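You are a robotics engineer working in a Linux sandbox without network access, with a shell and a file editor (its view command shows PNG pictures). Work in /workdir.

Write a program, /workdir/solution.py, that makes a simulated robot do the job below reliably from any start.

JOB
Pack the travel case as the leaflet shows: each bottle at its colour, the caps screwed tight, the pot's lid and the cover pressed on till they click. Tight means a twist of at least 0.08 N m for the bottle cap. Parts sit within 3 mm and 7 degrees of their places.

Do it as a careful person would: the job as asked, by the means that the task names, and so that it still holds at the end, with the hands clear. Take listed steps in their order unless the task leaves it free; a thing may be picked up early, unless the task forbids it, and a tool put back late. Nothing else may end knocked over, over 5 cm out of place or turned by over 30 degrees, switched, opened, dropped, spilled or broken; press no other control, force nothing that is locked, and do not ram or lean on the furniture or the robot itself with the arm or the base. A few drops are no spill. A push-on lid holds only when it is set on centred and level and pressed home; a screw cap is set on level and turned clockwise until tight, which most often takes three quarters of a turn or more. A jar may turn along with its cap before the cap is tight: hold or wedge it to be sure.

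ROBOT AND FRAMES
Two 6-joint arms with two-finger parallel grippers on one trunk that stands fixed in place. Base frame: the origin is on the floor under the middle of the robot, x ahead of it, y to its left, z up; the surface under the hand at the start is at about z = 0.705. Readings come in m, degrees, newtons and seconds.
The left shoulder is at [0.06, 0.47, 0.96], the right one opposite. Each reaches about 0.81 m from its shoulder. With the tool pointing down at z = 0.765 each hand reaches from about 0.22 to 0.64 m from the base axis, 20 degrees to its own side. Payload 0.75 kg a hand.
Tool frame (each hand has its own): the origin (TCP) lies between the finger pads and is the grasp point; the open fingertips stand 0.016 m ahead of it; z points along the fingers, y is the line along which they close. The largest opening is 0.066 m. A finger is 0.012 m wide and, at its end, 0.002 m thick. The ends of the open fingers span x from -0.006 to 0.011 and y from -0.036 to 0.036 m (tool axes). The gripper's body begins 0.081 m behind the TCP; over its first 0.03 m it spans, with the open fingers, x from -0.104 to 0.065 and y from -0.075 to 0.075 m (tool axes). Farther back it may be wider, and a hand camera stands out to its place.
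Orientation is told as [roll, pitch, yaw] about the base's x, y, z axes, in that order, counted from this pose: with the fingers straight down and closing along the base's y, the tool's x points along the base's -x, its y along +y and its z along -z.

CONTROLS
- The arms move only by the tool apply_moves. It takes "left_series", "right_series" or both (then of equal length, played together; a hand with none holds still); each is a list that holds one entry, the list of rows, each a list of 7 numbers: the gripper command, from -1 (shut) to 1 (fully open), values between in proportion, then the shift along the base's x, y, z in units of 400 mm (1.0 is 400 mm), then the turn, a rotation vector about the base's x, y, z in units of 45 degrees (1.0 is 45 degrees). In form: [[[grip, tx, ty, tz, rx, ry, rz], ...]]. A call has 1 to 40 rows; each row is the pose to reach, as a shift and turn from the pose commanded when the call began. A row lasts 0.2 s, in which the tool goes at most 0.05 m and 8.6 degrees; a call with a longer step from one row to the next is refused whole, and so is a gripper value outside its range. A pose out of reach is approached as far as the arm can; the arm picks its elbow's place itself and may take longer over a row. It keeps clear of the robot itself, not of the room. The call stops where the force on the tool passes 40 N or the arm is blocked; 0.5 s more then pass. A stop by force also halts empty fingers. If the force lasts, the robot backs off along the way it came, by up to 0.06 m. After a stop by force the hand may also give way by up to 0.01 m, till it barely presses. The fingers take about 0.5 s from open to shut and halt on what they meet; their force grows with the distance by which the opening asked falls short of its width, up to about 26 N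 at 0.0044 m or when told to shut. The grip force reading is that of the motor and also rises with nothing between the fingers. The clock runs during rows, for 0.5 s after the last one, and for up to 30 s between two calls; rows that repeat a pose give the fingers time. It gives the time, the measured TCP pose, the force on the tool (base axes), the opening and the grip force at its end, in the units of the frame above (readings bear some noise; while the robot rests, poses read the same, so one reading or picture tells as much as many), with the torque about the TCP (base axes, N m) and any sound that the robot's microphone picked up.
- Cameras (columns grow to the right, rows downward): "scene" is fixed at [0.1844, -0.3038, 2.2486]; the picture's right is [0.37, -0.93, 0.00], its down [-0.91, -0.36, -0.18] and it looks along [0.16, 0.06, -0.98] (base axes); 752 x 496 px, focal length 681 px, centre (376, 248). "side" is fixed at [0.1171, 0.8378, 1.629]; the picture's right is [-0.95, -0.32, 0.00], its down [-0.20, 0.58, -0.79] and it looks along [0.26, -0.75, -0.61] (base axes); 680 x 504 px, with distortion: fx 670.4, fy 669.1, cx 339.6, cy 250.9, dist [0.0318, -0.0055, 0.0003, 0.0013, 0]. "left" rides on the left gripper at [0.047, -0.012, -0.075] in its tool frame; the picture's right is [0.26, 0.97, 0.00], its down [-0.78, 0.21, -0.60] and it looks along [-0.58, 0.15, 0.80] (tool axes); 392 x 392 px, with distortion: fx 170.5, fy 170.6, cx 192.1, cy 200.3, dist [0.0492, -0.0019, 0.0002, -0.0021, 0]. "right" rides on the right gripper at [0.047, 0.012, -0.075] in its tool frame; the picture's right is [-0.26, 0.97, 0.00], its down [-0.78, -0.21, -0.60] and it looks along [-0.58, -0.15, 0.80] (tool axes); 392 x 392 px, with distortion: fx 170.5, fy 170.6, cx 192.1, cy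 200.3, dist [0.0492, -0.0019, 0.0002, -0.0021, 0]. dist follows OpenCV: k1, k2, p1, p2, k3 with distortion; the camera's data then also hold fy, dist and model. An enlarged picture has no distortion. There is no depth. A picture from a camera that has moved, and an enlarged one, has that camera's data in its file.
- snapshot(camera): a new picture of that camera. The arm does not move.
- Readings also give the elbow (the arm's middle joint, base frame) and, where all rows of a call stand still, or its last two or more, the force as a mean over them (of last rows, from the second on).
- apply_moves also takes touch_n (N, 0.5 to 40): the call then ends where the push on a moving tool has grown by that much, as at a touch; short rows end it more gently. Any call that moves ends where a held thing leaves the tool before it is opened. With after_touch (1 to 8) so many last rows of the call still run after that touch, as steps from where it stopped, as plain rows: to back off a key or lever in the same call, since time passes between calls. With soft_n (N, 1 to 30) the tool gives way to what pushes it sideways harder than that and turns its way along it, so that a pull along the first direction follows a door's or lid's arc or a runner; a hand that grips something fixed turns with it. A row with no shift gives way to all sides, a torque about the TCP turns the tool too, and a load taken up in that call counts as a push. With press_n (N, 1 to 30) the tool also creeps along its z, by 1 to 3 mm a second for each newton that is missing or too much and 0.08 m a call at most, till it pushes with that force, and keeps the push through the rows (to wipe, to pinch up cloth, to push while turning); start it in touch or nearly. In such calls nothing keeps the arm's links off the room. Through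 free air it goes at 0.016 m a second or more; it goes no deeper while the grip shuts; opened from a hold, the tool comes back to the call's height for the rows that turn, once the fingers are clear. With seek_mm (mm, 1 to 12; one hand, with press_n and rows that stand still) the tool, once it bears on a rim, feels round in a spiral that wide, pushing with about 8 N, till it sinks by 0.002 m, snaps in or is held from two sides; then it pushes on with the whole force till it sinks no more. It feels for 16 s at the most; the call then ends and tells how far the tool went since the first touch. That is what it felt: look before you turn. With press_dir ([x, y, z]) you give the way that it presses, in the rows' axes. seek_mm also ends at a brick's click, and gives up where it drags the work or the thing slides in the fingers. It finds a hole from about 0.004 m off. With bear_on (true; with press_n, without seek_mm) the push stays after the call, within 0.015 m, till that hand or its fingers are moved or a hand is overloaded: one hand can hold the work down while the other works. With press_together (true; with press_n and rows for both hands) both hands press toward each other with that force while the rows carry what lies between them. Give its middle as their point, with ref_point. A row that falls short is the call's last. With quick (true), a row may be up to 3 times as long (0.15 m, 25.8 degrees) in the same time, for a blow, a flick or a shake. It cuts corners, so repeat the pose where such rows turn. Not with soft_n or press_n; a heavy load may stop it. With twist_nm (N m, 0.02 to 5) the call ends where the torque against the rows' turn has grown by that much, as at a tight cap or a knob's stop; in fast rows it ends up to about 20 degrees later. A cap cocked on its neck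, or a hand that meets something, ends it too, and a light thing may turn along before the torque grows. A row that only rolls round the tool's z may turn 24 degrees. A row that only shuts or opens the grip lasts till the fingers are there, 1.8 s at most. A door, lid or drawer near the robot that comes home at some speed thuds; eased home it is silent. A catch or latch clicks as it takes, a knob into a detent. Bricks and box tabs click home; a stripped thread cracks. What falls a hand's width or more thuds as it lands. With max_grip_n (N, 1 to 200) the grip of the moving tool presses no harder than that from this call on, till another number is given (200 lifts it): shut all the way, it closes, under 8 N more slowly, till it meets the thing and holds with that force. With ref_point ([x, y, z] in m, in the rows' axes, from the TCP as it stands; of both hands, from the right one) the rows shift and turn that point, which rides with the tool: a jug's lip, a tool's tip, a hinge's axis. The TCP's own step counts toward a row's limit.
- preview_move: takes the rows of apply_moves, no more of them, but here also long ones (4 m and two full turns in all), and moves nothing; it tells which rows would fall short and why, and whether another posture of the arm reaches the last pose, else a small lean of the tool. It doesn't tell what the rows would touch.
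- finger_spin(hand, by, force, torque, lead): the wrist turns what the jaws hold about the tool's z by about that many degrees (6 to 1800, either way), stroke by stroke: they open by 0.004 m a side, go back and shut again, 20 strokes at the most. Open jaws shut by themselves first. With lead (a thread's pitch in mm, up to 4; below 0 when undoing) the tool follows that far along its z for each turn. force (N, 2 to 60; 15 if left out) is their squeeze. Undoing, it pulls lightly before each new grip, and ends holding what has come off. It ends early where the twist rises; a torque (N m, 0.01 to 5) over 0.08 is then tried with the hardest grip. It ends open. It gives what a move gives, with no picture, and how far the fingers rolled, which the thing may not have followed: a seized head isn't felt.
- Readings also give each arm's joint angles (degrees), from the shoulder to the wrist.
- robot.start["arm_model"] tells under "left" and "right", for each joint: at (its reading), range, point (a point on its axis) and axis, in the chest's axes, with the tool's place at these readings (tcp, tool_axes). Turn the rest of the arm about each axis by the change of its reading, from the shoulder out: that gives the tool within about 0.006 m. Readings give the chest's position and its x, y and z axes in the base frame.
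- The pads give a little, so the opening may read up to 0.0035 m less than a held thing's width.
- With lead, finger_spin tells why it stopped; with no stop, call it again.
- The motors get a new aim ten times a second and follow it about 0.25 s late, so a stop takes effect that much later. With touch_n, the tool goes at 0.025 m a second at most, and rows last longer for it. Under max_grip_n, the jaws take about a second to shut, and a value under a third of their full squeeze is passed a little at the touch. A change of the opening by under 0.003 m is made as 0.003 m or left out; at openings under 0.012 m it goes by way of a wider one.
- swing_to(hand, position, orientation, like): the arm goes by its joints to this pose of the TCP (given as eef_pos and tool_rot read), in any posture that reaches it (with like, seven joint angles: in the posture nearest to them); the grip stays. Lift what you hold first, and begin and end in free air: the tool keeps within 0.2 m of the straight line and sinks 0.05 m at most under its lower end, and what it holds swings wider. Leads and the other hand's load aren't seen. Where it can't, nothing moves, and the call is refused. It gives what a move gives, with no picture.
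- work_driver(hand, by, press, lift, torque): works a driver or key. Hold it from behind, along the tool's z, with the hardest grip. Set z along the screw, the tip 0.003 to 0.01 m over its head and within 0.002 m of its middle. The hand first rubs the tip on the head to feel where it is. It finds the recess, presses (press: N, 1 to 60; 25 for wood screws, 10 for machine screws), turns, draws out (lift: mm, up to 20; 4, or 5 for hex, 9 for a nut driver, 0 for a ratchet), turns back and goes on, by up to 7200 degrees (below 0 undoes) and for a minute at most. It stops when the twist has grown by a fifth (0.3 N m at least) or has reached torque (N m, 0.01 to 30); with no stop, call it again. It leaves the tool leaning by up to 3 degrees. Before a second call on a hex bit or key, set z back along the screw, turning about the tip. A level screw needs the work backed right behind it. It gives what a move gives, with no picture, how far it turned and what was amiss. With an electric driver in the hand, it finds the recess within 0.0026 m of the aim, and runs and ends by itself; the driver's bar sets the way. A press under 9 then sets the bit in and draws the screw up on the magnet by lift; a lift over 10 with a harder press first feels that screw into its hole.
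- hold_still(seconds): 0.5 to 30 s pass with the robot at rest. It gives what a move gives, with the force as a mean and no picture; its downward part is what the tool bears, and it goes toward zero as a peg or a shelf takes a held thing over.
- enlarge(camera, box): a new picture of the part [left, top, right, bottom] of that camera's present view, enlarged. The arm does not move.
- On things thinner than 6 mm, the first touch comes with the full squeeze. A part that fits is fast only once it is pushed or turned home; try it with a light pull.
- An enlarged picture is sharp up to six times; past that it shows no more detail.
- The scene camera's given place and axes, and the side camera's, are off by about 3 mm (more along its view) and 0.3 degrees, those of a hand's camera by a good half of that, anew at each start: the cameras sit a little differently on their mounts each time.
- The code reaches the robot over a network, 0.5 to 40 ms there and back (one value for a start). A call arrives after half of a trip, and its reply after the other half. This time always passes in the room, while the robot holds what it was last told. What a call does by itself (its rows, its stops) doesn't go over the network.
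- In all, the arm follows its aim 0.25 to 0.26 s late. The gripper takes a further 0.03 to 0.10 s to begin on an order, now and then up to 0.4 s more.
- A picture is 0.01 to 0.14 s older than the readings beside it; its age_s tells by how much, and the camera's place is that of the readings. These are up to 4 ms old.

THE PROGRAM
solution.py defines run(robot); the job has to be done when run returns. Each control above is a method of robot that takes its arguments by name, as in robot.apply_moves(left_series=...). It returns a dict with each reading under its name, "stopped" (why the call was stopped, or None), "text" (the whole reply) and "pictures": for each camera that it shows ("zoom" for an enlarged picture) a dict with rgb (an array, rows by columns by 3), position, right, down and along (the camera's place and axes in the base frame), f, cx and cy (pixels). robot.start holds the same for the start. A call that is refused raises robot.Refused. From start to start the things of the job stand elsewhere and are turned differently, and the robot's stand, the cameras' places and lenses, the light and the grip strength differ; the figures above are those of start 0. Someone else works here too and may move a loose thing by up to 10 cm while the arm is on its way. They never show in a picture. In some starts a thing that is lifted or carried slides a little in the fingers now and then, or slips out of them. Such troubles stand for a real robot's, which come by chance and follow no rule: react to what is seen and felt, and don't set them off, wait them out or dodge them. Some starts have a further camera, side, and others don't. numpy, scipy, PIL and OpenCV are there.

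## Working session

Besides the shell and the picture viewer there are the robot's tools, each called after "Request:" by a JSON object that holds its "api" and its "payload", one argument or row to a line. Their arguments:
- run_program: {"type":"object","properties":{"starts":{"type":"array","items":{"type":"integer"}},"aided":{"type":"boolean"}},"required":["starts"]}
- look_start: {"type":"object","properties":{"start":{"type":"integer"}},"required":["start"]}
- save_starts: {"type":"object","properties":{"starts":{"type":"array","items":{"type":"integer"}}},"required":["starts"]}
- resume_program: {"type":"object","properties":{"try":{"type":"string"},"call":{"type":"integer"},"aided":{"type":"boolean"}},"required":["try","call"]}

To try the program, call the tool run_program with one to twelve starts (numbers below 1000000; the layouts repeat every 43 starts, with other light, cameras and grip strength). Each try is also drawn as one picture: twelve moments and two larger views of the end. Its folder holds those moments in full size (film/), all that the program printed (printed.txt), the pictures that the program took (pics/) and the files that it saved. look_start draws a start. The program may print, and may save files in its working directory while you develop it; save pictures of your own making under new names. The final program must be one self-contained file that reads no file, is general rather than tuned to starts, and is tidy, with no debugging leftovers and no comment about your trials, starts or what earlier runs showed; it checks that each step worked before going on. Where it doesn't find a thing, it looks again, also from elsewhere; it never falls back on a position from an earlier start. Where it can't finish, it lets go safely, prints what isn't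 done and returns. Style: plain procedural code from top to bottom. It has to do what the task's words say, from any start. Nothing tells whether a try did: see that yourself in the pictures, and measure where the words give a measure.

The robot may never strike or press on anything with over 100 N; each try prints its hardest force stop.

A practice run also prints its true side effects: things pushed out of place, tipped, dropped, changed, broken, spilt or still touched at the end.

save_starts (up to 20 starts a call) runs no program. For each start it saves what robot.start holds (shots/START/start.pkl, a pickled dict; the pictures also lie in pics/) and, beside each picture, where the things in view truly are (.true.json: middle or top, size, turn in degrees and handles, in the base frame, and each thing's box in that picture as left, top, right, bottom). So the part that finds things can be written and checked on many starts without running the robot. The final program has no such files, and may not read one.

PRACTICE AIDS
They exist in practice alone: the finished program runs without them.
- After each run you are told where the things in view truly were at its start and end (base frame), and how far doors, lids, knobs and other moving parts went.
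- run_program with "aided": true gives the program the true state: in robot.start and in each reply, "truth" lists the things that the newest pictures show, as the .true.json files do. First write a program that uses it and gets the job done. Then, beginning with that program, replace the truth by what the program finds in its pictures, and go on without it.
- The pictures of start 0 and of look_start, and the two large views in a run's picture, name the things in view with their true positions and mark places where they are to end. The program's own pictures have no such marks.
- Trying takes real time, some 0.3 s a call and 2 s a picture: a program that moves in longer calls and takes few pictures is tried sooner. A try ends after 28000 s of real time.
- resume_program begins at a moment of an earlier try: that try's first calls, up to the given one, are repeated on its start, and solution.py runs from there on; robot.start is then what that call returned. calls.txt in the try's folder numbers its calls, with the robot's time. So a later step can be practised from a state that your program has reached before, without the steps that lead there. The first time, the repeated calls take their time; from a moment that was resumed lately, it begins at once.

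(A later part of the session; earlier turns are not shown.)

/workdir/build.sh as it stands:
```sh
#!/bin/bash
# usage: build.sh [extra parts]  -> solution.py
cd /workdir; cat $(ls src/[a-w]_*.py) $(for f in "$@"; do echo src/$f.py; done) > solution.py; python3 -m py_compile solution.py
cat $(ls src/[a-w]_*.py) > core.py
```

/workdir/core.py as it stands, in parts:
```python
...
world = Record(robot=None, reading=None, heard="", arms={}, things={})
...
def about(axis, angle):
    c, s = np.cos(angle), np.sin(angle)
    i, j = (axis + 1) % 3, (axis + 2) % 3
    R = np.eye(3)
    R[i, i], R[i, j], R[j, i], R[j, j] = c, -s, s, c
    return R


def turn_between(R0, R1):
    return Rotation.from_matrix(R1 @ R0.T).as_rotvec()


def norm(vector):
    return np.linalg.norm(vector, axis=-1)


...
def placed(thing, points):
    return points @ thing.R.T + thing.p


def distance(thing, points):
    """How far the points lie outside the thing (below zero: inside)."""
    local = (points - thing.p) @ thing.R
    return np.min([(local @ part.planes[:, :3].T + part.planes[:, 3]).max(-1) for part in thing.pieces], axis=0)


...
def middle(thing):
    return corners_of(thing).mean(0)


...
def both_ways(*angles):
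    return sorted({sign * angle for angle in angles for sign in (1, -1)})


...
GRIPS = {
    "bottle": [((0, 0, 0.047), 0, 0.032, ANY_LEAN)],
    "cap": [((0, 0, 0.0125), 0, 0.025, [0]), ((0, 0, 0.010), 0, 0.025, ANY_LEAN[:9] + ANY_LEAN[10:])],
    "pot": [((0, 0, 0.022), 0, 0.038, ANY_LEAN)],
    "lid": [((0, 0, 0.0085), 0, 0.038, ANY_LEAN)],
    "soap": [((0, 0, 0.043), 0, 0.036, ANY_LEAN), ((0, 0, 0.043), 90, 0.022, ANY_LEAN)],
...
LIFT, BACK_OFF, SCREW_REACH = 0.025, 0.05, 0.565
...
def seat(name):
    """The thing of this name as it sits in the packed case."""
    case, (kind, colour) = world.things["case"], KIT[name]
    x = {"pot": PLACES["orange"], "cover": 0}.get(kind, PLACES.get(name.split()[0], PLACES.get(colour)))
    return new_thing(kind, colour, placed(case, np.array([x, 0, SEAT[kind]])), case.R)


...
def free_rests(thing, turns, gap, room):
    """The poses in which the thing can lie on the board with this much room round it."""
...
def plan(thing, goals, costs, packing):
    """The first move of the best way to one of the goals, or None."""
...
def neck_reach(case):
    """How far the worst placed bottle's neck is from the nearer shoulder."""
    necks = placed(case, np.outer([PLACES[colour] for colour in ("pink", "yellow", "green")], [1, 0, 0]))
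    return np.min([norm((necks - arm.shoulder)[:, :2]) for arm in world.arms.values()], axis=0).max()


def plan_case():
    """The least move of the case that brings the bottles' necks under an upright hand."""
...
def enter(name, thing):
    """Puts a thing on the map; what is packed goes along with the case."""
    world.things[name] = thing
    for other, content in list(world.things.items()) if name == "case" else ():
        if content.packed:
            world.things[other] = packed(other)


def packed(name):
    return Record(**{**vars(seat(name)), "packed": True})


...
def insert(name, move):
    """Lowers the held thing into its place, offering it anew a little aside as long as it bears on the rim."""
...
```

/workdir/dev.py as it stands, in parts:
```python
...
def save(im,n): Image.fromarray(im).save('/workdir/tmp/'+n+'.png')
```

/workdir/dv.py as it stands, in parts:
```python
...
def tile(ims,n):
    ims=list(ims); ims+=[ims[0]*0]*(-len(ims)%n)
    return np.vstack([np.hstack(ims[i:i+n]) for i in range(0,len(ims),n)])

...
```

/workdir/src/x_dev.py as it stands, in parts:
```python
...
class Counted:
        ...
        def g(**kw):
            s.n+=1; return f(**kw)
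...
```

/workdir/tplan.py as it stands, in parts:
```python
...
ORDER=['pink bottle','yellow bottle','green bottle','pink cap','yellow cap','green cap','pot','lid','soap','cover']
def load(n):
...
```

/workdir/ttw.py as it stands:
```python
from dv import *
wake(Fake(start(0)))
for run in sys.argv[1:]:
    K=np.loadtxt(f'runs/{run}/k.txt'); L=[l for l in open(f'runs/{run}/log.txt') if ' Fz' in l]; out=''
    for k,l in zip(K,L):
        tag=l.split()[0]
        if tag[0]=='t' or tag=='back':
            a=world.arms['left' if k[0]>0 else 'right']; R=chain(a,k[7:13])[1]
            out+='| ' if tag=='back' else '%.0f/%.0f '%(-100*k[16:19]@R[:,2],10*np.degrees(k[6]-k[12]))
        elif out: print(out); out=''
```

```bash
cd /workdir && cat src/i_handle.py
```

```text
# ---------------------------------------------------------------- handling

# Sideways offsets, in m, at which a thing is offered to its place in turn.
OFFERS = [np.zeros(3)] * 2 + [*ring(0.0012, 0, 4), *ring(0.0022, 0, 8)[1::2], *ring(0.0025, 0, 4), *ring(0.0036, 0, 8)]


def enter(name, thing):
    """Puts a thing on the map; what is packed goes along with the case."""
    world.things[name] = thing
    for other, content in list(world.things.items()) if name == "case" else ():
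        if content.packed:
            world.things[other] = packed(other)


def packed(name):
    return Record(**{**vars(seat(name)), "packed": True})


def blockers(arm, thing):
    return others_than(thing, arm.held) + ([held_pose(arm)] if arm.held else [])


def look_at(arm, name, doubt):
    """Fits a mapped thing to what the hand's camera shows. Gives it and the share of its outline that fits."""
    thing = world.things[name]
    view = close_up(arm.name, corners_of(thing, 0.006 + 1.5 * doubt))
    if view is None:
        return thing, 0
    found, share = fit_resting(view, thing, doubt, blockers(arm, thing))
    log('look', name, (middle(found) - middle(thing)) * 1e3, np.degrees(turn_between(thing.R, found.R)), '%.2f' % share); dump(name, view, [found], blockers(arm, thing))  #D
    return found, share


def confirm(arm, name):
    """Makes sure with the hand's camera that a thing lies as it is mapped, and refines that."""
    mapped = world.things[name]
    found, share = look_at(arm, name, 0.005)
    if share < 0.65 and not mapped.packed:
        other = search(arm.name, snapshot(arm.name), mapped, blockers(arm, mapped), (middle(mapped), 0.035))
        if other and other.share > share + 0.05:
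            found, share = other, other.share
        log('searched', name, other and (other.share, (middle(other) - middle(mapped)) * 1e3))  #D
    if share < 0.45:
        del world.things[name]
        raise Trouble(f"the {name} is not where it was")
    enter(name, found)
    turned = norm(found.R[:, 2] - mapped.R[:, 2] if found.kind in ROUND else turn_between(mapped.R, found.R))
    if norm(middle(found) - middle(mapped)) > 0.012 or turned > 0.25:
        raise Trouble(f"the {name} lies otherwise than planned")


def see_hold(arm):
    """The held thing as the hand's camera shows it, in the tool's frame, or None."""
    thing, (p, R) = held_pose(arm), tool(arm)
    view = close_up(arm.name, corners_of(thing, 0.01))
    seen, share = refit(view, thing, spread_of([0.004, 0.001, 0.004], [1, 6, 1], R), 0.004, [])
    log('held', thing.kind, (seen.p - thing.p) @ R * 1e3, np.degrees(turn_between(thing.R, seen.R) @ R), '%.2f' % share); dump('held', view, [seen])  #D
    return ((seen.p - p) @ R, R.T @ seen.R) if share > 0.45 else None


def check_grip(arm):
    if arm.width < arm.gripped - 0.003 or arm.width > arm.gripped + 0.003:
        raise Trouble(f"the {arm.held.kind} is not in the fingers as it should be")


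def check_hold(arm):
    """Follows a thing that has slid in the fingers since they shut."""
    check_grip(arm)
    now = see_hold(arm)
    if now and arm.hold_seen:
        spin = about(1, turn_between(arm.hold_seen[1], now[1])[1])
        slide = (now[0] - arm.hold_seen[0]) * [1, 0, 1]
        if norm(slide * [1, 0, 0.5]) > 0.001 or abs(spin[0, 2]) > 0.03:
            arm.hold, arm.hold_seen = (arm.hold[0] + slide, spin @ arm.hold[1]), now
            log('SLID', slide * 1e3, np.degrees(spin[0, 2]))  #D


def take(name, move):
    """Grips a thing as planned and lifts it."""
    arm = move.arm

    def grip_pose():
        return placed(world.things[name], move.take[0]), world.things[name].R @ move.take[1]

    p, R = grip_pose()
    openings = [min(move.width + extra, FULL_OPEN) for extra in (0.018, 0.013, 0.008)]
    others = obstacles(world.things[name])
    set_opening(arm, next((w for w in openings if jaw_room(arm, p, R, LIFT, w, others) > 0.003), openings[-1]))
    travel(arm, joints(arm, p - BACK_OFF * R[:, 2], R))
    confirm(arm, name)
    p, R = grip_pose()
    glide(arm, p - 0.022 * R[:, 2], R)
    settle(arm, 0.001, 0.002, tries=3)
    glide(arm, p, R, 0.008)
    if norm(miss(arm)[:3]) > 0.007:
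        raise Trouble(f"the fingers met something on their way to the {name}")
    settle(arm, tries=6)
    state(arm, 'at')  #D
    thing, (p, R) = world.things[name], tool(arm)
    R_planned = move.take[1].T
    arm.hold = ((thing.p - p) @ R * [1, 0, 1] - R_planned @ move.take[0] * [0, 1, 0],
                about(1, turn_between(R_planned, R.T @ thing.R)[1]) @ R_planned)
    set_opening(arm, 0)
    state(arm, 'shut')  #D
    arm.held, arm.gripped = thing, move.width - 0.0015
    check_grip(arm)
    arm.hold_seen = see_hold(arm)
    rise(arm, LIFT)
    state(arm, 'lifted')  #D
    check_hold(arm)


def aim(arm, goal, R, height=0.0):
    """The tool pose, turned about as R, that holds the thing at this height over its goal."""
    axes = R @ arm.hold[1]
    if goal.kind in ROUND:
        R = turn(np.cross(axes[:, 2], goal.R[:, 2])) @ R
    else:
        side = np.sign(axes[:, 0] @ goal.R[:, 0])
        R = goal.R * [side, side, 1] @ arm.hold[1].T
    return goal.p + height * UP - R @ arm.hold[0], R


def carry(arm, p, R):
    travel(arm, joints(arm, p, R))
    check_hold(arm)


def lower(arm, p, R, step, tries=2):
    """Lowers the tool to a pose in steps, keeping it in line, till it bears on something. Gives the height left."""
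    height = tool(arm, arm.goal)[0][2] - p[2]
    for height in np.linspace(height, 0, int(height / step) + 2)[1:]:
        glide(arm, p + height * UP, R, 0.004)
        state(arm, 'low%.0f' % (height * 1e3))  #D
        if miss(arm)[2] < -0.0045:
            break
        settle(arm, height=0.01, tries=tries)
    check_grip(arm)
    return tool(arm)[0][2] - p[2]


def ease(arm):
    """Takes the load off a tool that bears on something."""
    p, R = tool(arm, arm.goal)
    arm.push = np.zeros(6)
    glide(arm, np.r_[p[:2], tool(arm)[0][2]], R, 0.004)


def let_go(arm):
    ease(arm)
    arm.held = None
    set_opening(arm, arm.width + 0.009)
    state(arm, 'open')  #D
    back_off(arm)


def back_off(arm):
    p, R = tool(arm, arm.goal)
    glide(arm, p - BACK_OFF * R[:, 2], R)


def set_down(name, move):
    """Sets the held thing down on the board."""
    arm = move.arm
    carry(arm, *aim(arm, move.goal, move.put, LIFT))
    glide(arm, *aim(arm, move.goal, move.put, 0.01))
    settle(arm, 0.002, 0.002, tries=3)
    left = lower(arm, *aim(arm, move.goal, move.put, -0.007), 0.005, 0)
    if left > 0.014:
        raise Trouble(f"something is under the {name}")
    enter(name, grounded(moved(move.goal, held_pose(arm).p, move.goal.R)))
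    let_go(arm)


def host_of(name):
    """The thing that takes this one."""
    return name.replace("cap", "bottle") if KIT[name][0] == "cap" else "pot" if name == "lid" else "case"


def sight_seat(arm, name):
    """Where the held thing is to go, as the hand's camera shows it."""
    case, share = look_at(arm, "case", 0.005)
    if share < 0.4:
        raise Trouble("the case is not where it was")
    enter("case", case)
    goal, host = seat(name), host_of(name)
    if host != "case":
        found, share = look_at(arm, host, 0.0015)
        if share > 0.5:
            goal.p[:2] = found.p[:2]
    return goal


def insert(name, move):
    """Lowers the held thing into its place, offering it anew a little aside as long as it bears on the rim."""
    arm, kind = move.arm, KIT[name][0]
    mouth, hover = MOUTH[kind] - SEAT[kind], HOVER[kind] - SEAT[kind]
    landing = {"cap": 0.006}.get(kind, 0)
    carry(arm, *aim(arm, move.goal, move.put, hover))
    goal = sight_seat(arm, name)
    for count, offset in enumerate(OFFERS):
        offer = moved(goal, goal.p + goal.R @ offset, goal.R)
        glide(arm, *aim(arm, offer, move.put, mouth + 0.005))
        if count % 4 == 1:
            check_hold(arm)
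            goal = sight_seat(arm, name)
            offer = moved(goal, goal.p + goal.R @ offset, goal.R)
            glide(arm, *aim(arm, offer, move.put, mouth + 0.005))
        settle(arm, 0.0005, tilt=0.006 if kind == "cover" else 0.012)
        state(arm, 'offer%d' % count)  #D
        lower(arm, *aim(arm, offer, move.put, max(mouth - 0.008, landing)), 0.003)
        if miss(arm)[2] > -0.0045:
            lower(arm, *aim(arm, offer, move.put, landing - 0.006), 0.006, 1)
        height = held_pose(arm).p[2] - goal.p[2]
        log('HEIGHT', name, count, '%.1f' % (height * 1e3), (held_pose(arm).p - goal.p)[:2] @ goal.R[:2, :2] * 1e3)  #D
        if height < (mouth + landing) / 2:
            return
    raise Trouble(f"the {name} does not go into its place")


def press_home(arm):
    """Presses the held lid or cover harder and harder till it clicks."""
    for force in range(4, 33, 4):
        if "snap" not in world.heard:
            set_push(arm, -force * UP, 0.4)
            state(arm, 'push%d' % force)  #D
    if "snap" not in world.heard:
        raise Trouble(f"the {arm.held.kind} did not click")


def roll_to(arm, angle):
    follow(arm, [np.r_[arm.goal[:5], angle]])


def twist(arm):
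    return world.reading[arm.name + "_moment"][2]


def screw(arm):
    """Turns the held cap clockwise under a push that wedges the bottle, till it takes a firm twist."""
    for stroke in range(5):
        ease(arm)
        rise(arm, -0.002, 0.004)
        set_push(arm, -14 * UP, 0.6)
        firm = 0
        while arm.goal[5] < np.radians(140):
            roll_to(arm, arm.goal[5] + np.radians(20))
            state(arm, 't%d/%.2f' % (np.degrees(arm.q[5]), np.degrees(arm.goal[5] - arm.q[5])))  #D
            firm = firm + 1 if abs(twist(arm)) > 0.1 else 0
            if firm == 3:
                return
        ease(arm)
        set_opening(arm, 0.031)
        roll_to(arm, np.radians(-160))
        settle(arm, tries=4)
        state(arm, 'back')  #D
        set_opening(arm, 0)
        check_grip(arm)
    raise Trouble("the cap does not get tight")


def pack(name, move):
    arm, kind = move.arm, KIT[name][0]
    world.heard = ""
    insert(name, move)
    save_state('inserted ' + name)  #D
    if kind == "cap":
        screw(arm)
    elif kind in ("lid", "cover"):
        press_home(arm)
    let_go(arm)
    enter(name, packed(name))
    look_at(arm, name, 0.002)
```

View /workdir/start0/pics/000_side.png

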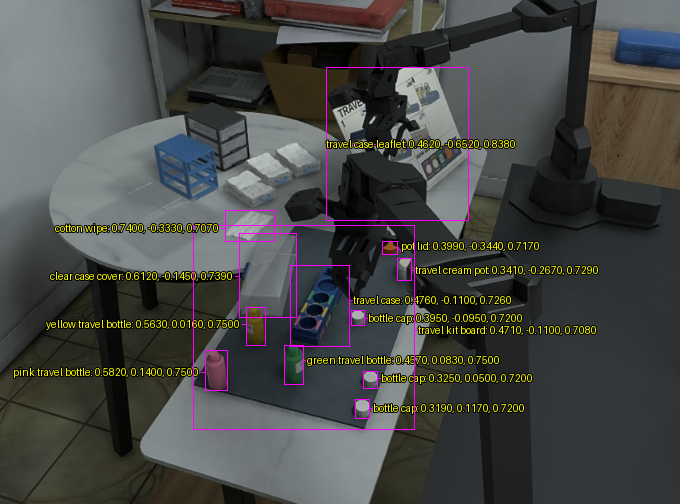

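```bash
cd /workdir && cat dv.py tplan.py mock.py tcov.py ov.py raw.py; ls runs; ls runs/023_start5 | head -30; ls runs/023_start5/film
```

```text
"""development helpers"""
import pickle,json,glob,numpy as np,cv2,time,sys
import core as S
from core import *
from dev import save
np.set_printoptions(precision=2,suppress=True,linewidth=190)
S.DEBUG='-v' in sys.argv; S.log=lambda *a: S.DEBUG and print(*a); S.dump=S.state=S.save_state=lambda *a:None
class Fake:
    def __init__(s,start): s.start=start
def start(n): return pickle.load(open(f'/workdir/shots/{n}/start.pkl','rb'))
def truth(n):
    T={}
    for f in sorted(glob.glob(f'/workdir/shots/{n}/pics/000_*.true.json')):
        for t in json.load(open(f))['things']: T[t['name'],tuple(t['centre'])]=t
    return list(T.values())
KINDS={'travel case':('case','blue',.015),'pink travel bottle':('bottle','pink',.039),'yellow travel bottle':('bottle','yellow',.039),'green travel bottle':('bottle','green',.039),
 'travel cream pot':('pot','white',.018),'guest soap':('soap','purple',.028),'bottle cap':('cap','white',.009),'pot lid':('lid','orange',.0065),'clear case cover':('cover','clear',.048),'travel kit board':('board','dark',-.003),'travel case leaflet':('leaflet','white',.133)}
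def true_things(T,upright_only=False):
    out=[]
    for t in T:
        if t['name'] not in KINDS: continue
        k,c,h=KINDS[t['name']]; R=about(2,np.radians(t['yaw']))
        if t['tilt']>60:
            if upright_only: continue
            R=R@about(0,np.pi/2)
        out.append(new_thing(k,c,np.array(t['centre'])-R[:,2]*h,R))
    return out
def draw(view,things,k=2,gamma=0.6,edges=0,others=()):
    im=cv2.resize((255*(view.image/255)**gamma).astype(np.uint8),None,fx=k,fy=k,interpolation=cv2.INTER_CUBIC)
    for t in things:
        for corners,col in outlines(t):
            P,N=contour(view,corners); ok=in_sight(view,P,[] if t.kind=='finger' else [b for b in [*things,*others,*view.fingers] if b is not t and b.kind not in('board','case')])
            if not ok.any(): continue
            P,N=P[ok],N[ok]; uv=project(view,P); off=find_edges(view,P,N,col,edges) if edges else np.zeros(len(P))
            for u,o in zip(uv,off): cv2.circle(im,tuple(((u+.5)*k-.5).round().astype(int)),1 if k>1 else 0,(0,255,0) if abs(o)<1.2 else (255,0,0),-1)
    return im
def tile(ims,n):
    ims=list(ims); ims+=[ims[0]*0]*(-len(ims)%n)
    return np.vstack([np.hstack(ims[i:i+n]) for i in range(0,len(ims),n)])

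class Off:
    """offline robot: serves enlarged scene pictures from a 4x mosaic"""
    def __init__(s,n):
        s.start,s.m=pickle.load(open(f'/workdir/runs/021_start{n}/mosaic.pkl','rb')); s.n=0; s.big={}; world.scene_shift=np.zeros(3)
        for cam,(pic,tiles) in s.m.items():
            v=view_from(pic); H,W=v.image.shape[:2]; big=cv2.resize(v.image,None,fx=4,fy=4,interpolation=cv2.INTER_CUBIC)
            for t in tiles:
                u=view_from(t); K=np.array([[u.f,0,u.centre[0]],[0,u.f,u.centre[1]],[0,0,1]]); K2=np.array([[4*v.f,0,4*v.centre[0]+1.5],[0,4*v.f,4*v.centre[1]+1.5],[0,0,1]])
                Hm=K2@v.R.T@u.R@np.linalg.inv(K); im=cv2.warpPerspective(u.image,Hm,(4*W,4*H),flags=cv2.INTER_CUBIC); m=cv2.warpPerspective(np.ones(u.image.shape[:2],np.float32),Hm,(4*W,4*H))
                m=cv2.erode(m,np.ones((5,5)))>.99; big[m]=im[m]
            s.big[cam]=big.clip(0,255),v
    def snapshot(s,camera): return {'pictures':{camera:s.m[camera][0]}}
    def enlarge(s,camera,box):
        s.n+=1; p=s.m[camera][0]; big,v=s.big[camera]; H,W=v.image.shape[:2]; k=min(4,W/(box[2]-box[0]))
        im=big[4*box[1]:4*box[3],4*box[0]:4*box[2]]; w,h=round(im.shape[1]*k/4),round(im.shape[0]*k/4); k=w/(box[2]-box[0]); im=cv2.resize(im,None,fx=k/4,fy=k/4,interpolation=cv2.INTER_AREA); c=(v.centre+.5-box[:2])*k
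        return {'pictures':{'zoom':dict(rgb=im,f=v.f*k,cx=c[0],cy=c[1],**{k:p[k] for k in('position','right','down','along')})}}
from dv import *
S.DEBUG='-v' in sys.argv
ORDER=['pink bottle','yellow bottle','green bottle','pink cap','yellow cap','green cap','pot','lid','soap','cover']
def load(n):
    st=start(n); wake(Fake(st)); T=world.things; v=world.cameras['scene']; caps=['pink cap','yellow cap','green cap']
    for t in true_things(truth(n)):
        name=caps.pop(0) if t.kind=='cap' else t.colour+' bottle' if t.kind=='bottle' else t.kind
        T[name]=t
    if 'leaflet' not in T: T['leaflet']=new_thing('leaflet','white',T['board'].p+[0,-.51,-.006],about(2,np.radians(-108)))
    for name,t in T.items():
        if t.kind=='bottle' and t.R[2,2]<.5:
            c=middle(t); z=-t.R[:,2]*np.sign(t.R[0,2]+t.R[1,2]*1e-9)*0+t.R[:,2]; R=about(2,np.arctan2(z[1],z[0]))@ON_FACE; T[name]=moved(t,c-R[:,2]*.039,R)
    return T
if __name__=='__main__':
  for n in [int(a) for a in sys.argv[1:] if a!='-v']:
    T=load(n); t0=time.time(); out=[]
    r=neck_reach(T['case'])
    if r>SCREW_REACH+.008:
        m=plan_case()
        if m is None: out.append('CASE-NONE')
        else: out.append('case %.0f->%.0f d%.0f a%.0f'%(r*1e3,neck_reach(m.goal)*1e3,norm(m.goal.p-T['case'].p)*1e3,np.degrees(norm(turn_between(m.goal.R,T['case'].R))))); T['case']=m.goal
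    for name in ORDER:
        if name not in T: out.append(name+'?'); continue
        s=''
        for k in range(6):
            m=plan(T[name],[seat(name)],[0],True)
            if m is None: s+='NONE'; break
            s+=m.arm.name[0]+('%.0f'%(m.width*1e3) if name=='cover' else ''); T[name]=m.goal
            if m.last: break
        T[name]=seat(name); T[name].packed=True; out.append(s)
    print(n,'%.0fs'%(time.time()-t0),' '.join(out),flush=True)
"""kinematic dry run: ideal arms, no vision"""
from tplan import *
import traceback
def play(arm,commands,pace=0.04,rest=0,**o):
    arm.q=arm.goal.copy(); arm.command=commands[-1]
    if arm.opening>0: arm.width=arm.opening
    elif not arm.held: arm.width=play.w-.0015
    if abs(arm.push).max()>0: world.heard+='snap'
    world.reading[arm.name+'_moment']=[0,0,.2]
    return True
S.play=play; S.regain_track=lambda arm:None; S.look_at=lambda arm,name,doubt:(world.things[name],1); S.see_hold=lambda arm:None
S.review=lambda *a:[park(a) for a in world.arms.values()]
_take=S.take
def take(name,m): play.w=m.width; OUT.append(name[:2]+name.split()[-1][0]*(' ' in name)+':'+m.arm.name[0]+('%.0f'%(m.width*1e3) if name=='cover' else '')); _take(name,m)
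S.take=take
if __name__=='__main__':
  for n in map(int,sys.argv[1:]):
    T=load(n); OUT=[]; t0=time.time()
    try:
        for a in world.arms.values(): park(a)
        c=T['case']
        if neck_reach(c)>SCREW_REACH+.008: m=plan_case(); take('case',m); set_down('case',m); park(m.arm)
        for name in ORDER:
            while not T[name].packed:
                m=plan(T[name],[seat(name)],[0],True)
                if m is None: OUT.append(name+' NONE'); break
                take(name,m); (pack if m.last else set_down)(name,m); park(m.arm)
    except Trouble as e: OUT.append('!'+str(e)+' @'+'/'.join(f.name for f in traceback.extract_tb(e.__traceback__)[1:]))
    print(n,'%.0fs'%(time.time()-t0),' '.join(OUT[-4:]),flush=True)
from tplan import *
for n in map(int,sys.argv[1:]):
    T=load(n)
    if neck_reach(T['case'])>SCREW_REACH+.008: T['case']=plan_case().goal
    for name in ORDER[:-1]: T[name]=seat(name)
    t=T['cover']; out=[]
    for arm in world.arms.values():
        for k,g in enumerate(grips('cover')):
            for c in range(2):
                p,R=placed(t,g.p[c]),t.R@g.R[c]; s=strain(arm,p[None],R[None],LIFT)[0]
                if np.isfinite(s):
                    rooms={nm:jaw_room(arm,p,R,LIFT,g.width+.008,[o]) for nm,o in T.items() if o is not t}; w=min(rooms,key=rooms.get)
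                    out.append('%s%d/w%.0f s%.1f %s%.0f'%(arm.name[0],k,g.width*1e3,s,w[:5],rooms[w]*1e3))
    print(n,'case',T['case'].p[:2],T['case'].R[:2,0],'cov',middle(t)[:2],t.R[:2,2],out)
import sys,glob,cv2,numpy as np
# ov.py RUN:START cols size numbers-or-globs
r,s=sys.argv[1].split(':'); run=f'runs/{int(r):03d}_start{s}'
n=int(sys.argv[2]); size=int(sys.argv[3]); fs=[]
for pat in sys.argv[4:]:
    if ':' in pat: r,s=pat.split(':'); run=f'runs/{int(r):03d}_start{s}'; continue
    fs+=sorted(glob.glob(f'{run}/d{int(pat):03d}_*' if pat.isdigit() else f'{run}/{pat}'))
ims=[]
for f in fs:
    im=cv2.imread(f); k=size/max(im.shape[:2]); im=cv2.resize(im,None,fx=k,fy=k,interpolation=cv2.INTER_AREA); c=np.zeros((size,size,3),np.uint8); c[:im.shape[0],:im.shape[1]]=im; ims.append(c)
ims+=[ims[0]*0]*(-len(ims)%n)
cv2.imwrite('tmp/a.png',np.vstack([np.hstack(ims[i:i+n]) for i in range(0,len(ims),n)])); print(len(fs))
from dv import *
import __main__
def loadv(run,n): return pickle.load(open(glob.glob('runs/%03d_start%d/v%03d_*'%(*run,n))[0],'rb'))
def crop(v,t,size=440,m=.002,mark=False,gamma=.6):
    px=project(v,corners_of(t,m)); c=(px.min(0)+px.max(0))/2; r=np.ptp(px,axis=0).max()/2*.85; k=size/(2*r)
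    im=cv2.warpAffine((255*(v.image/255.)**gamma).astype(np.uint8),np.array([[k,0,size/2-k*c[0]],[0,k,size/2-k*c[1]]]),(size,size),flags=cv2.INTER_CUBIC)
    if mark:
        for corners,col in outlines(t):
            for u in project(v,contour(v,corners)[0]): cv2.circle(im,tuple(((u-c)*k+size/2).round().astype(int)),1,(255,0,0),-1)
    return im
if __name__=='__main__':
    ims=[]
    for a in sys.argv[1:]:
        r,s,n=map(int,a.split(':')); v,T,o=loadv((r,s),n); ims.append(crop(v,T[0]))
    save(tile(ims,3),'a')
002_start0
004_start0
005_start0
005_start5
006_start0
006_start14
006_start16
006_start6
007_start23
007_start29
008_start12
008_start3
008_start5
008_start9
009_start5
010_start5
011_start5
012_start3
012_start5
013_start5
014_start5
015_start5
016_start5
017_start5
018_start5
019_start5
020_start5
021_start43
021_start44
021_start46
021_start49
021_start54
021_start62
021_start63
021_start67
021_start69
021_start71
022_start1
022_start14
022_start18
022_start5
023_start1
023_start27
023_start5
calls.txt
d001_case.jpg
d002_held.jpg
d003_held.jpg
d004_held.jpg
d005_pink_bottle.jpg
d006_held.jpg
d007_held.jpg
d008_held.jpg
d009_case.jpg
d010_pink_bottle.jpg
d011_yellow_bottle.jpg
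d012_held.jpg
d013_held.jpg
d014_held.jpg
d015_case.jpg
d016_yellow_bottle.jpg
d017_green_bottle.jpg
d018_held.jpg
d019_held.jpg
d020_held.jpg
d021_case.jpg
d022_green_bottle.jpg
d023_pink_cap.jpg
d024_held.jpg
d025_held.jpg
d026_held.jpg
d027_case.jpg
d028_pink_bottle.jpg
d029_pink_cap.jpg
00_0s.png
01_36s.png
02_73s.png
03_99s.png
04_145s.png
05_209s.png
06_295s.png
07_403s.png
08_567s.png
09_664s.png
10_783s.png
11_909s.png
```

```bash
cd /workdir && ls runs/023_start5 | grep -v -E '^(d|v)[0-9]' ; tail -60 runs/023_start5/log.txt | cut -c1-170; cat runs/023_start5/printed.txt | head -20
```

```text
calls.txt
film
film.png
k.txt
log.txt
pics
printed.txt
solution.py
state_106.pkl
state_137.pkl
state_142.pkl
state_170.pkl
state_175.pkl
state_211.pkl
state_216.pkl
state_259.pkl
state_306.pkl
state_340.pkl
state_375.pkl
state_444.pkl
state_477.pkl
state_513.pkl
state_581.pkl
state_613.pkl
state_618.pkl
state_657.pkl
state_665.pkl
state_697.pkl
state_703.pkl
state_81.pkl
   [65]
 at        t838 z54.7 [-0.5  0.1 -1.3] [-0.   0.1 -0.2] Fz3 Mz0.06 w53.8 
 shut      t840 z54.5 [-0.3 -0.  -1.1] [ 0.1  0.3 -0.2] Fz7 Mz0.00 w34.8 
held soap [0.4 0.3 0. ] [-0.3 -0.2  0.4] 0.98
   [66]
 lifted    t841 z77.9 [-1.1  0.2  0.5] [ 0.1  0.2 -0.1] Fz-7 Mz0.02 w34.8 
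held soap [ 0.1 -0.1 -0.5] [-0.1 -0.3 -0.1] 0.99
   [67]
held soap [ 0.8  0.3 -0.2] [-0.2 -0.2  0.3] 0.99
   [68]
look case [-0.3 -0.2 -0.1] [ 0.  -0.   0.2] 0.83
   [69]
 offer0    t848 z89.4 [-0.   0.3  0.9] [-0. -0.  0.] Fz2 Mz0.08 w34.8 
 low10     t848 z88.3 [ 0.2  0.6 -0.7] [-0.  -0.1  0.1] Fz3 Mz0.06 w34.8 
 low8      t850 z85.5 [ 0.4 -0.7 -0.4] [-0.1 -0.   0. ] Fz3 Mz0.03 w34.8 
 low5      t852 z83.4 [ 0.1  0.6 -0.9] [-0.2  0.1  0. ] Fz5 Mz0.01 w34.8 
 low3      t853 z80.6 [ 0.6  0.1 -0.7] [-0.3 -0.   0.1] Fz3 Mz0.04 w34.8 
 low0      t855 z78.2 [ 0.7  0.1 -0.9] [-0.2 -0.1  0.1] Fz3 Mz-0.05 w34.8 
 low17     t858 z72.7 [ 0.2 -0.4 -0.9] [-0.   0.3 -0. ] Fz4 Mz-0.09 w34.8 
 low11     t858 z67.6 [ 0.  -0.7 -1.4] [-0.1  0.4 -0.1] Fz3 Mz-0.04 w34.8 
 low6      t860 z64.2 [ 0.4 -0.3 -3.5] [ 0.1  0.2 -0.1] Fz7 Mz-0.01 w34.8 
 low0      t861 z63.5 [-0.3 -0.7 -8.3] [-0.1  0.4 -0.1] Fz15 Mz-0.05 w34.8 
HEIGHT soap 0 2.3 [-0.2  1. ]
STATE inserted soap 697
 open      t864 z63.8 [-0.3 -0.6 -0.3] [-0.1  0.4 -0.1] Fz-0 Mz-0.01 w43.7 
look soap [0.9 0.1 0.6] [ 0.  -0.  -0.2] 0.45
   [70]
STATE soap 703
PLAN cover 4.5 [('r', 4, 36, -10)] 2
MOVE cover ('right', True, 0.014)
look cover [-0.3 -1.2 -0.3] [0.  0.  0.3] 0.80
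   [71]
 at        t892 z99.3 [ 0.  -0.3  0.9] [-0.2  0.2 -0.2] Fz2 Mz0.05 w31.7 
 shut      t893 z98.9 [ 0.4 -0.5  1.3] [-0.2  0.1 -0.1] Fz3 Mz-0.01 w13.3 
held cover [-0.2 -0.1  1. ] [ 0.7 -0.4  0.4] 1.00
   [72]
 lifted    t894 z118.2 [1.6 0.1 7.1] [ 0.  -0.5 -0.1] Fz-6 Mz-0.06 w13.3 
held cover [-0.4 -0.3  0.9] [ 0.8 -0.4  0.4] 1.00
   [73]
held cover [ 2.3 -1.1  1.9] [0.5 0.9 0.5] 0.97
   [74]
SLID [ 2.5 -0.   1. ] 1.3003099827658664
look case [0. 0. 0.] [0. 0. 0.] 0.00
   [75]
ost recent call last):
  File "solution.py", line 1443, in run
    try: run2(robot)
         ~~~~^^^^^^^
  File "solution.py", line 1459, in run2
    take(name,m); (pack if m.last else set_down)(name,m); park(m.arm); save_state(name)
                  ~~~~~~~~~~~~~~~~~~~~~~~~~~~~~~^^^^^^^^
  File "solution.py", line 1385, in pack
    insert(name, move)
    ~~~~~~^^^^^^^^^^^^
  File "solution.py", line 1320, in insert
    goal = sight_seat(arm, name)
  File "solution.py", line 1304, in sight_seat
    raise Trouble("the case is not where it was")
<run_path>.Trouble: the case is not where it was
```

View /workdir/runs/023_start5/film/11_909s.png

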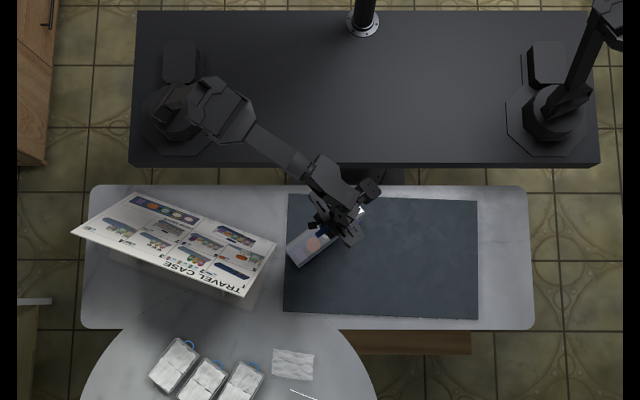

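```bash
cd /workdir && python3 ov.py 23:5 3 440 69 70 71 72 74 75
```

```text
6
```

View /workdir/tmp/a.png

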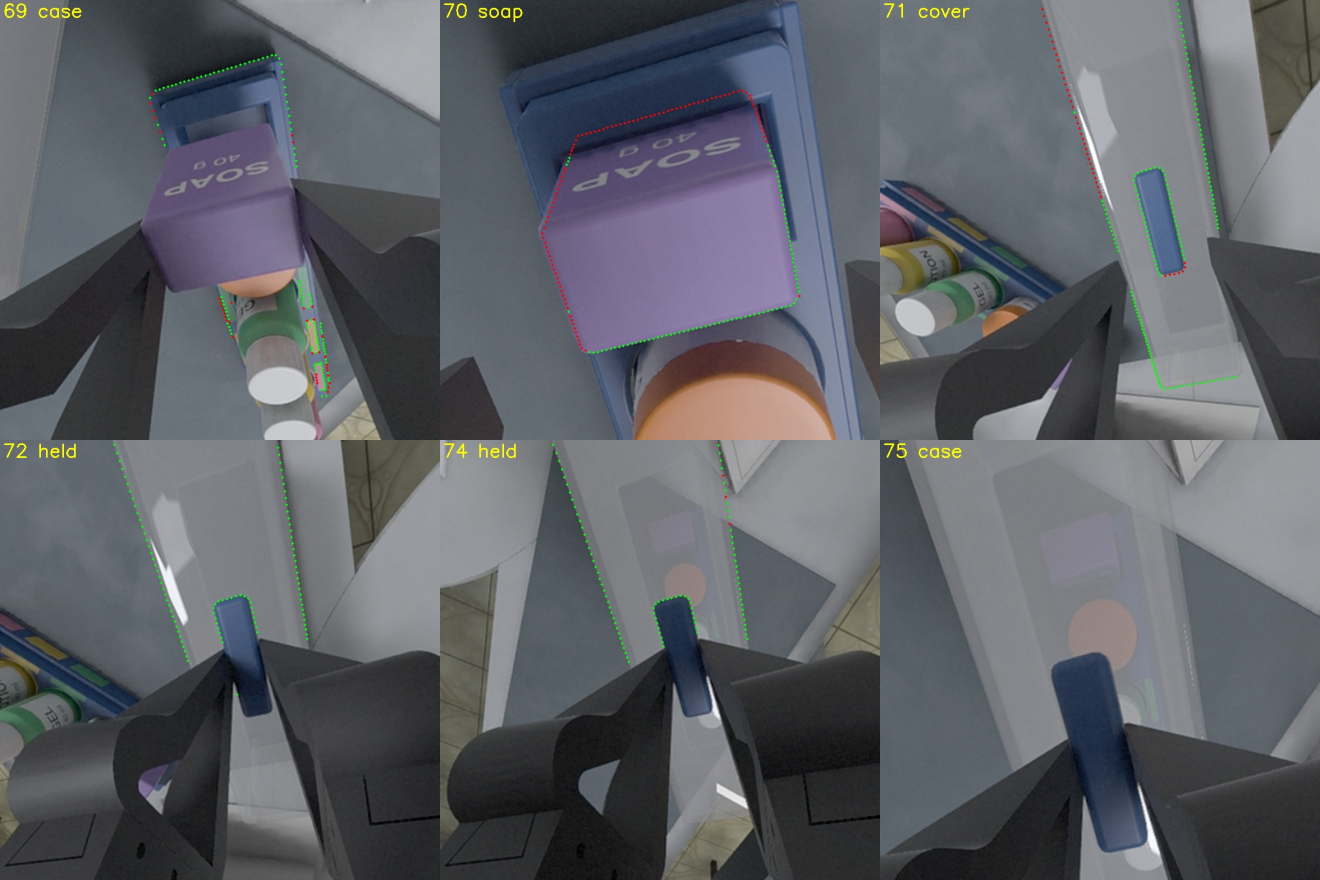

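```bash
cd /workdir && export OMP_NUM_THREADS=1 && cat > tmp/lay.py <<'E'
import sys; sys.path.insert(0,'/workdir')
from tplan import *
ims=[]
for n in range(30):
    T=load(n); im=np.full((230,330,3),255,np.uint8)
    f=lambda P:np.c_[(0.35-P[:,1])*300,(0.85-P[:,0])*300].round().astype(np.int32)
    for name,t in T.items():
        col={'board':(200,200,200),'deck':(120,120,120),'leaflet':(0,160,0),'case':(0,0,255),'cover':(255,0,0)}.get(name,(0,0,0))
        for pc in t.pieces: cv2.polylines(im,[cv2.convexHull(f(placed(t,pc.corners)))],True,col,1)
    for a in world.arms.values(): cv2.circle(im,tuple(f(a.shoulder[None])[0]),int(.6*300),(255,170,0),1)
    cv2.putText(im,str(n),(3,20),0,.7,(0,0,0),2); im[-1]=0; im[:,-1]=0; ims.append(im)
save(tile(ims,5),'a')
E
python3 tmp/lay.py; python3 ttw.py 023_start5 | cut -c1-200 | head -50
```

```text
2/4 3/2 -2/2 4/4 2/4 1/2 2/1 5/5 4/4 3/4 5/4 5/6 8/3 4/3 | 3/4 1/3 3/3 9/4 2/3 2/4 4/4 5/6 5/5 11/3 12/7 19/7 15/9 
4/5 10/6 4/5 -0/2 9/4 6/4 6/3 8/3 8/5 1/3 8/6 2/4 3/0 4/6 | 3/6 6/6 4/5 -0/4 2/4 8/4 4/4 11/5 10/5 8/7 10/9 7/9 9/5 8/8 8/6 9/4 | 4/4 2/5 8/6 6/7 11/5 18/9 23/10 
1/7 3/5 1/1 7/5 5/4 1/2 9/5 6/5 9/8 11/8 10/8 6/7 0/8 5/8 | 0/5 2/4 6/4 8/7 2/3 4/3 7/5 10/4 9/3 12/7 1/2 11/7 11/5 -3/6 2/7 1/5 | -3/4 9/7 3/6 7/6 9/5 13/7 14/8 12/5 
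```

View /workdir/tmp/a.png

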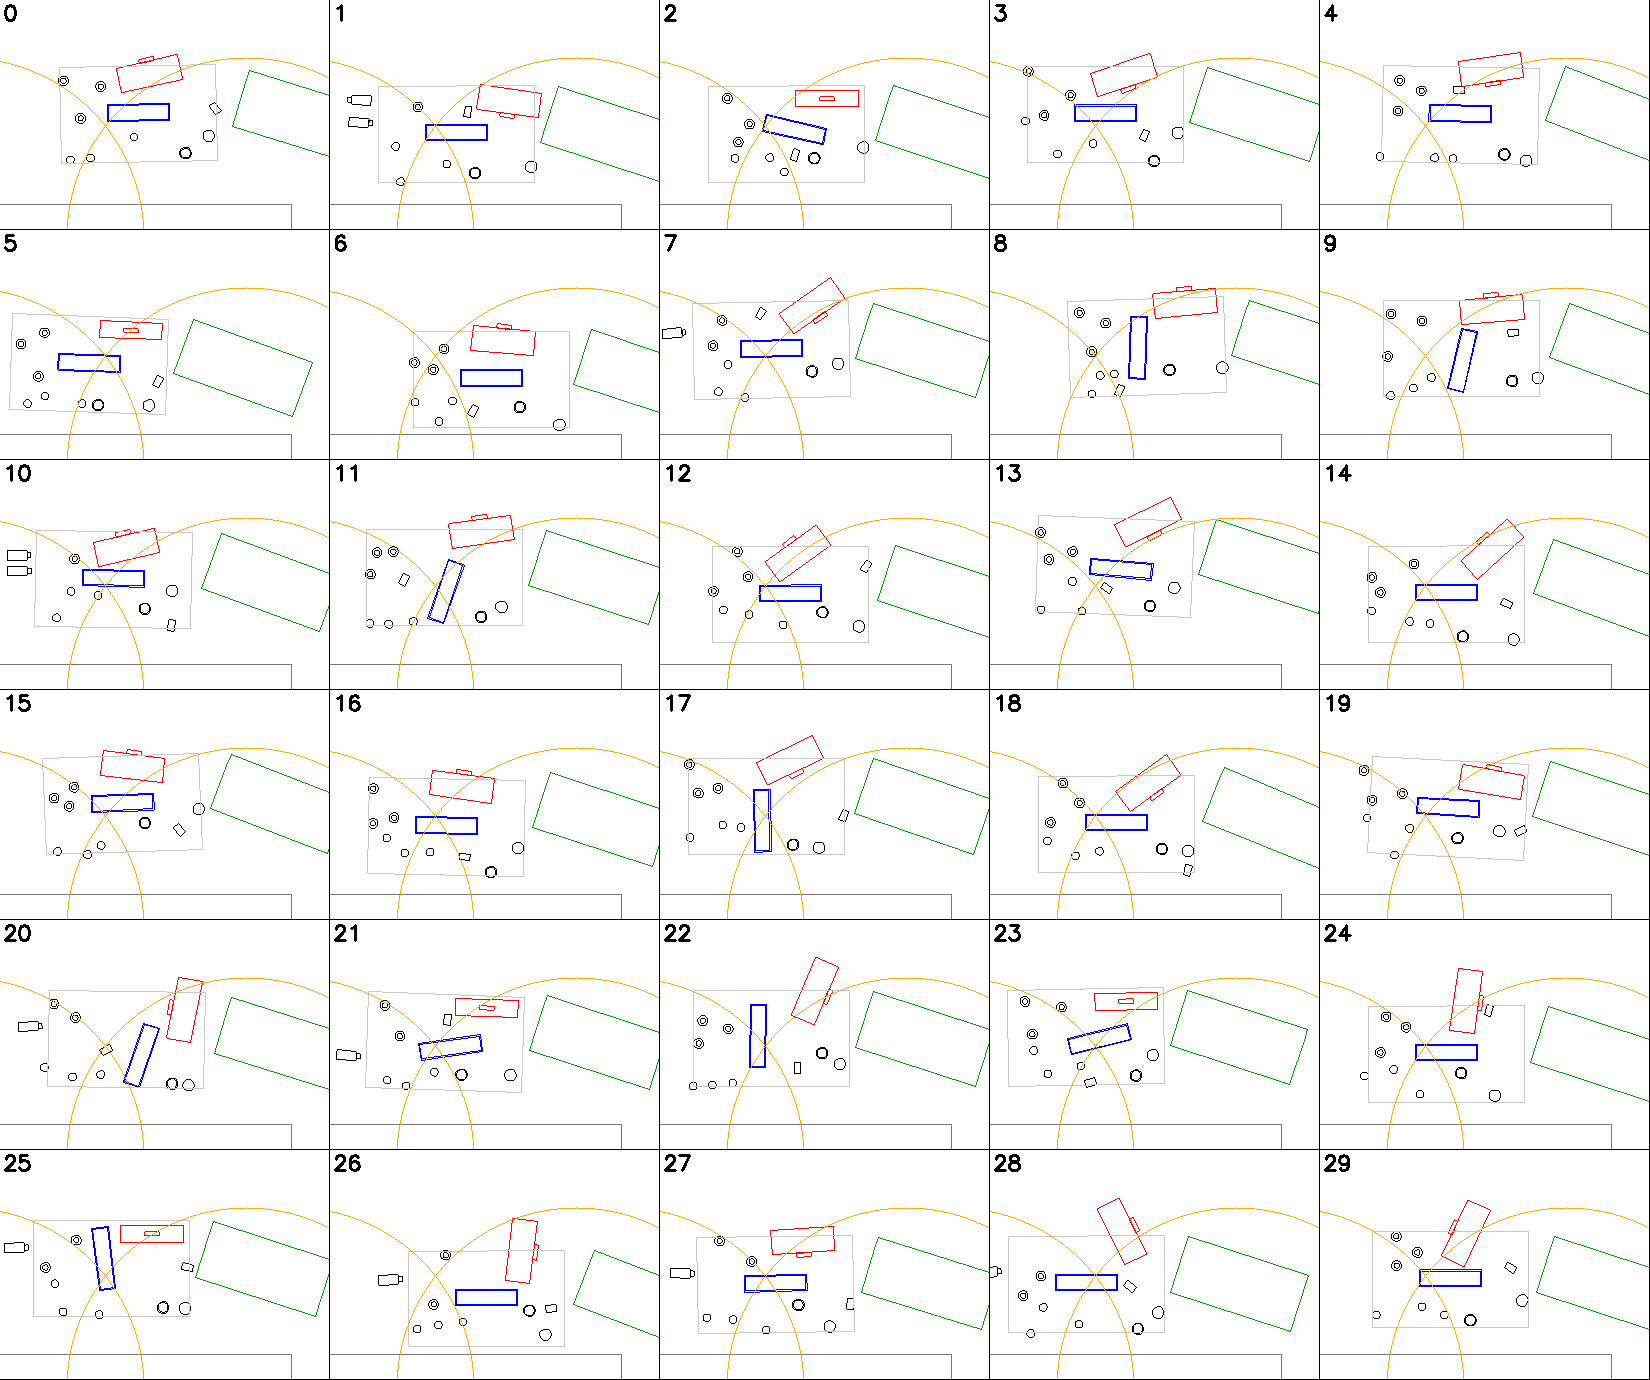

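```bash
cd /workdir && export OMP_NUM_THREADS=1 && cat > tcov2.py <<'E'
from tplan import *
S.GRIPS['cover']=[((0, 0, 0.0905), 0, 0.014, both_ways(0, 15, 30, 40)), ((0, 0, 0.0905), 90, 0.05, both_ways(30, 45, 60, 70))]+[((x, -0.01, 0.008), 90 * side, 0.002, [135 * side, 145 * side]) for x in (-0.103, 0.103) for side in (1, -1)]
def aside():
    case=world.things['case']; cover=world.things['cover']
    turns = [about(2, np.radians(yaw)) @ case.R for yaw in both_ways(0, 20, 45, 70, 90)]
    goals=free_rests(case,turns,0.015,0.016)
    costs=np.array([-40*distance(g,middle(cover)[None])[0]+norm(turn_between(case.R,g.R)) for g in goals]); costs-=costs.min()
    o=costs.argsort()[:300]
    return plan(case,[goals[i] for i in o],costs[o],False)
for n in map(int,[a for a in sys.argv[1:] if a!='-v']):
    T=load(n); t0=time.time()
    if neck_reach(T['case'])>SCREW_REACH+.008: T['case']=plan_case().goal
    for name in ORDER[:-1]: T[name]=packed(name)
    out=''
    for k in range(7):
        m=plan(T['cover'],[seat('cover')],[0],True)
        if m is None:
            if 'case' in out: out+=' NONE'; break
            m=aside()
            if m is None: out+=' case-none'; break
            out+=' case(%s %.2f %.2f)'%(m.arm.name[0],*m.goal.p[:2]); enter('case',m.goal); continue
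        out+=' %s%.0f'%(m.arm.name[0],m.width*1e3); T['cover']=m.goal
        if m.last: break
    print(n,'%.0fs'%(time.time()-t0),out,flush=True)
E
./build.sh x_dev x_exp9; (python3 tcov2.py $(seq 0 14) > tmp/o1 &  python3 tcov2.py $(seq 15 29) > tmp/o2; wait); cat tmp/o1 tmp/o2
```

```text
0 4s  case(r 0.35 -0.25) r2 r50 r14
1 3s  r50 r14
2 1s  r14
3 3s  r50 l14
4 3s  r50 r14
5 0s  r14
6 2s  case(r 0.26 -0.05) r2 r50 r14
7 3s  r50 r14
8 2s  case(r 0.41 0.02) r2 r50 r14
9 3s  r2 r50 r14
10 5s  case(l 0.41 0.15) r2 r50 l14
11 2s  case(l 0.41 0.15) r2 r50 l14
12 4s  case(r 0.28 -0.17) NONE
13 3s  r50 r14
14 4s  case(r 0.35 0.08) NONE
15 3s  r2 r50 r14
16 3s  r2 r50 r14
17 3s  r50 r14
18 3s  r50 r14
19 4s  case(r 0.42 0.08) r2 r50 r14
20 1s  case(r 0.41 0.08) NONE
21 2s  r14
22 2s  r50 l14
23 2s  r14
24 4s  r50 r14
25 3s  r14
26 1s  r50 r14
27 3s  r50 r14
28 1s  case(l 0.35 0.18) NONE
29 5s  case(r 0.31 -0.22) r2 r50 r14
```

```bash
cd /workdir && export OMP_NUM_THREADS=1 && python3 - <<'E'
s=open('tcov2.py').read()
s=s.replace("both_ways(30, 45, 60, 70))]+[((x, -0.01, 0.008), 90 * side, 0.002, [135 * side, 145 * side]) for x in (-0.103, 0.103) for side in (1, -1)]",
 "both_ways(30, 45, 60, 70, 80))]+[((x, -0.012, 0.006), 90 * side, 0.002, [120*side, 130 * side, 140 * side]) for x in (-0.103, 0.103) for side in (1, -1)]")
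s=s.replace("-40*distance(g,middle(cover)[None])[0]+","40*(g.p[0]*.6-g.p[1])+")
open('tcov2.py','w').write(s)
E
python3 tcov2.py 0 6 8 10 11 12 14 19 20 28 29
```

```text
0 5s  case(r 0.35 0.04) r2 r50 r14
6 2s  r50 r50 r14
8 2s  r2 r50 r14
10 5s  r2 l2 l50 l14
11 2s  case(l 0.41 0.19) r2 r50 l14
12 6s  case(r 0.28 0.07) r2 l50 l14
14 4s  case(r 0.29 0.08) NONE
19 5s  r2 l2 l50 r14
20 1s  case(r 0.34 0.08) NONE
28 1s  case(l 0.29 0.18) NONE
29 7s  case(r 0.31 0.04) r2 r50 r14
```

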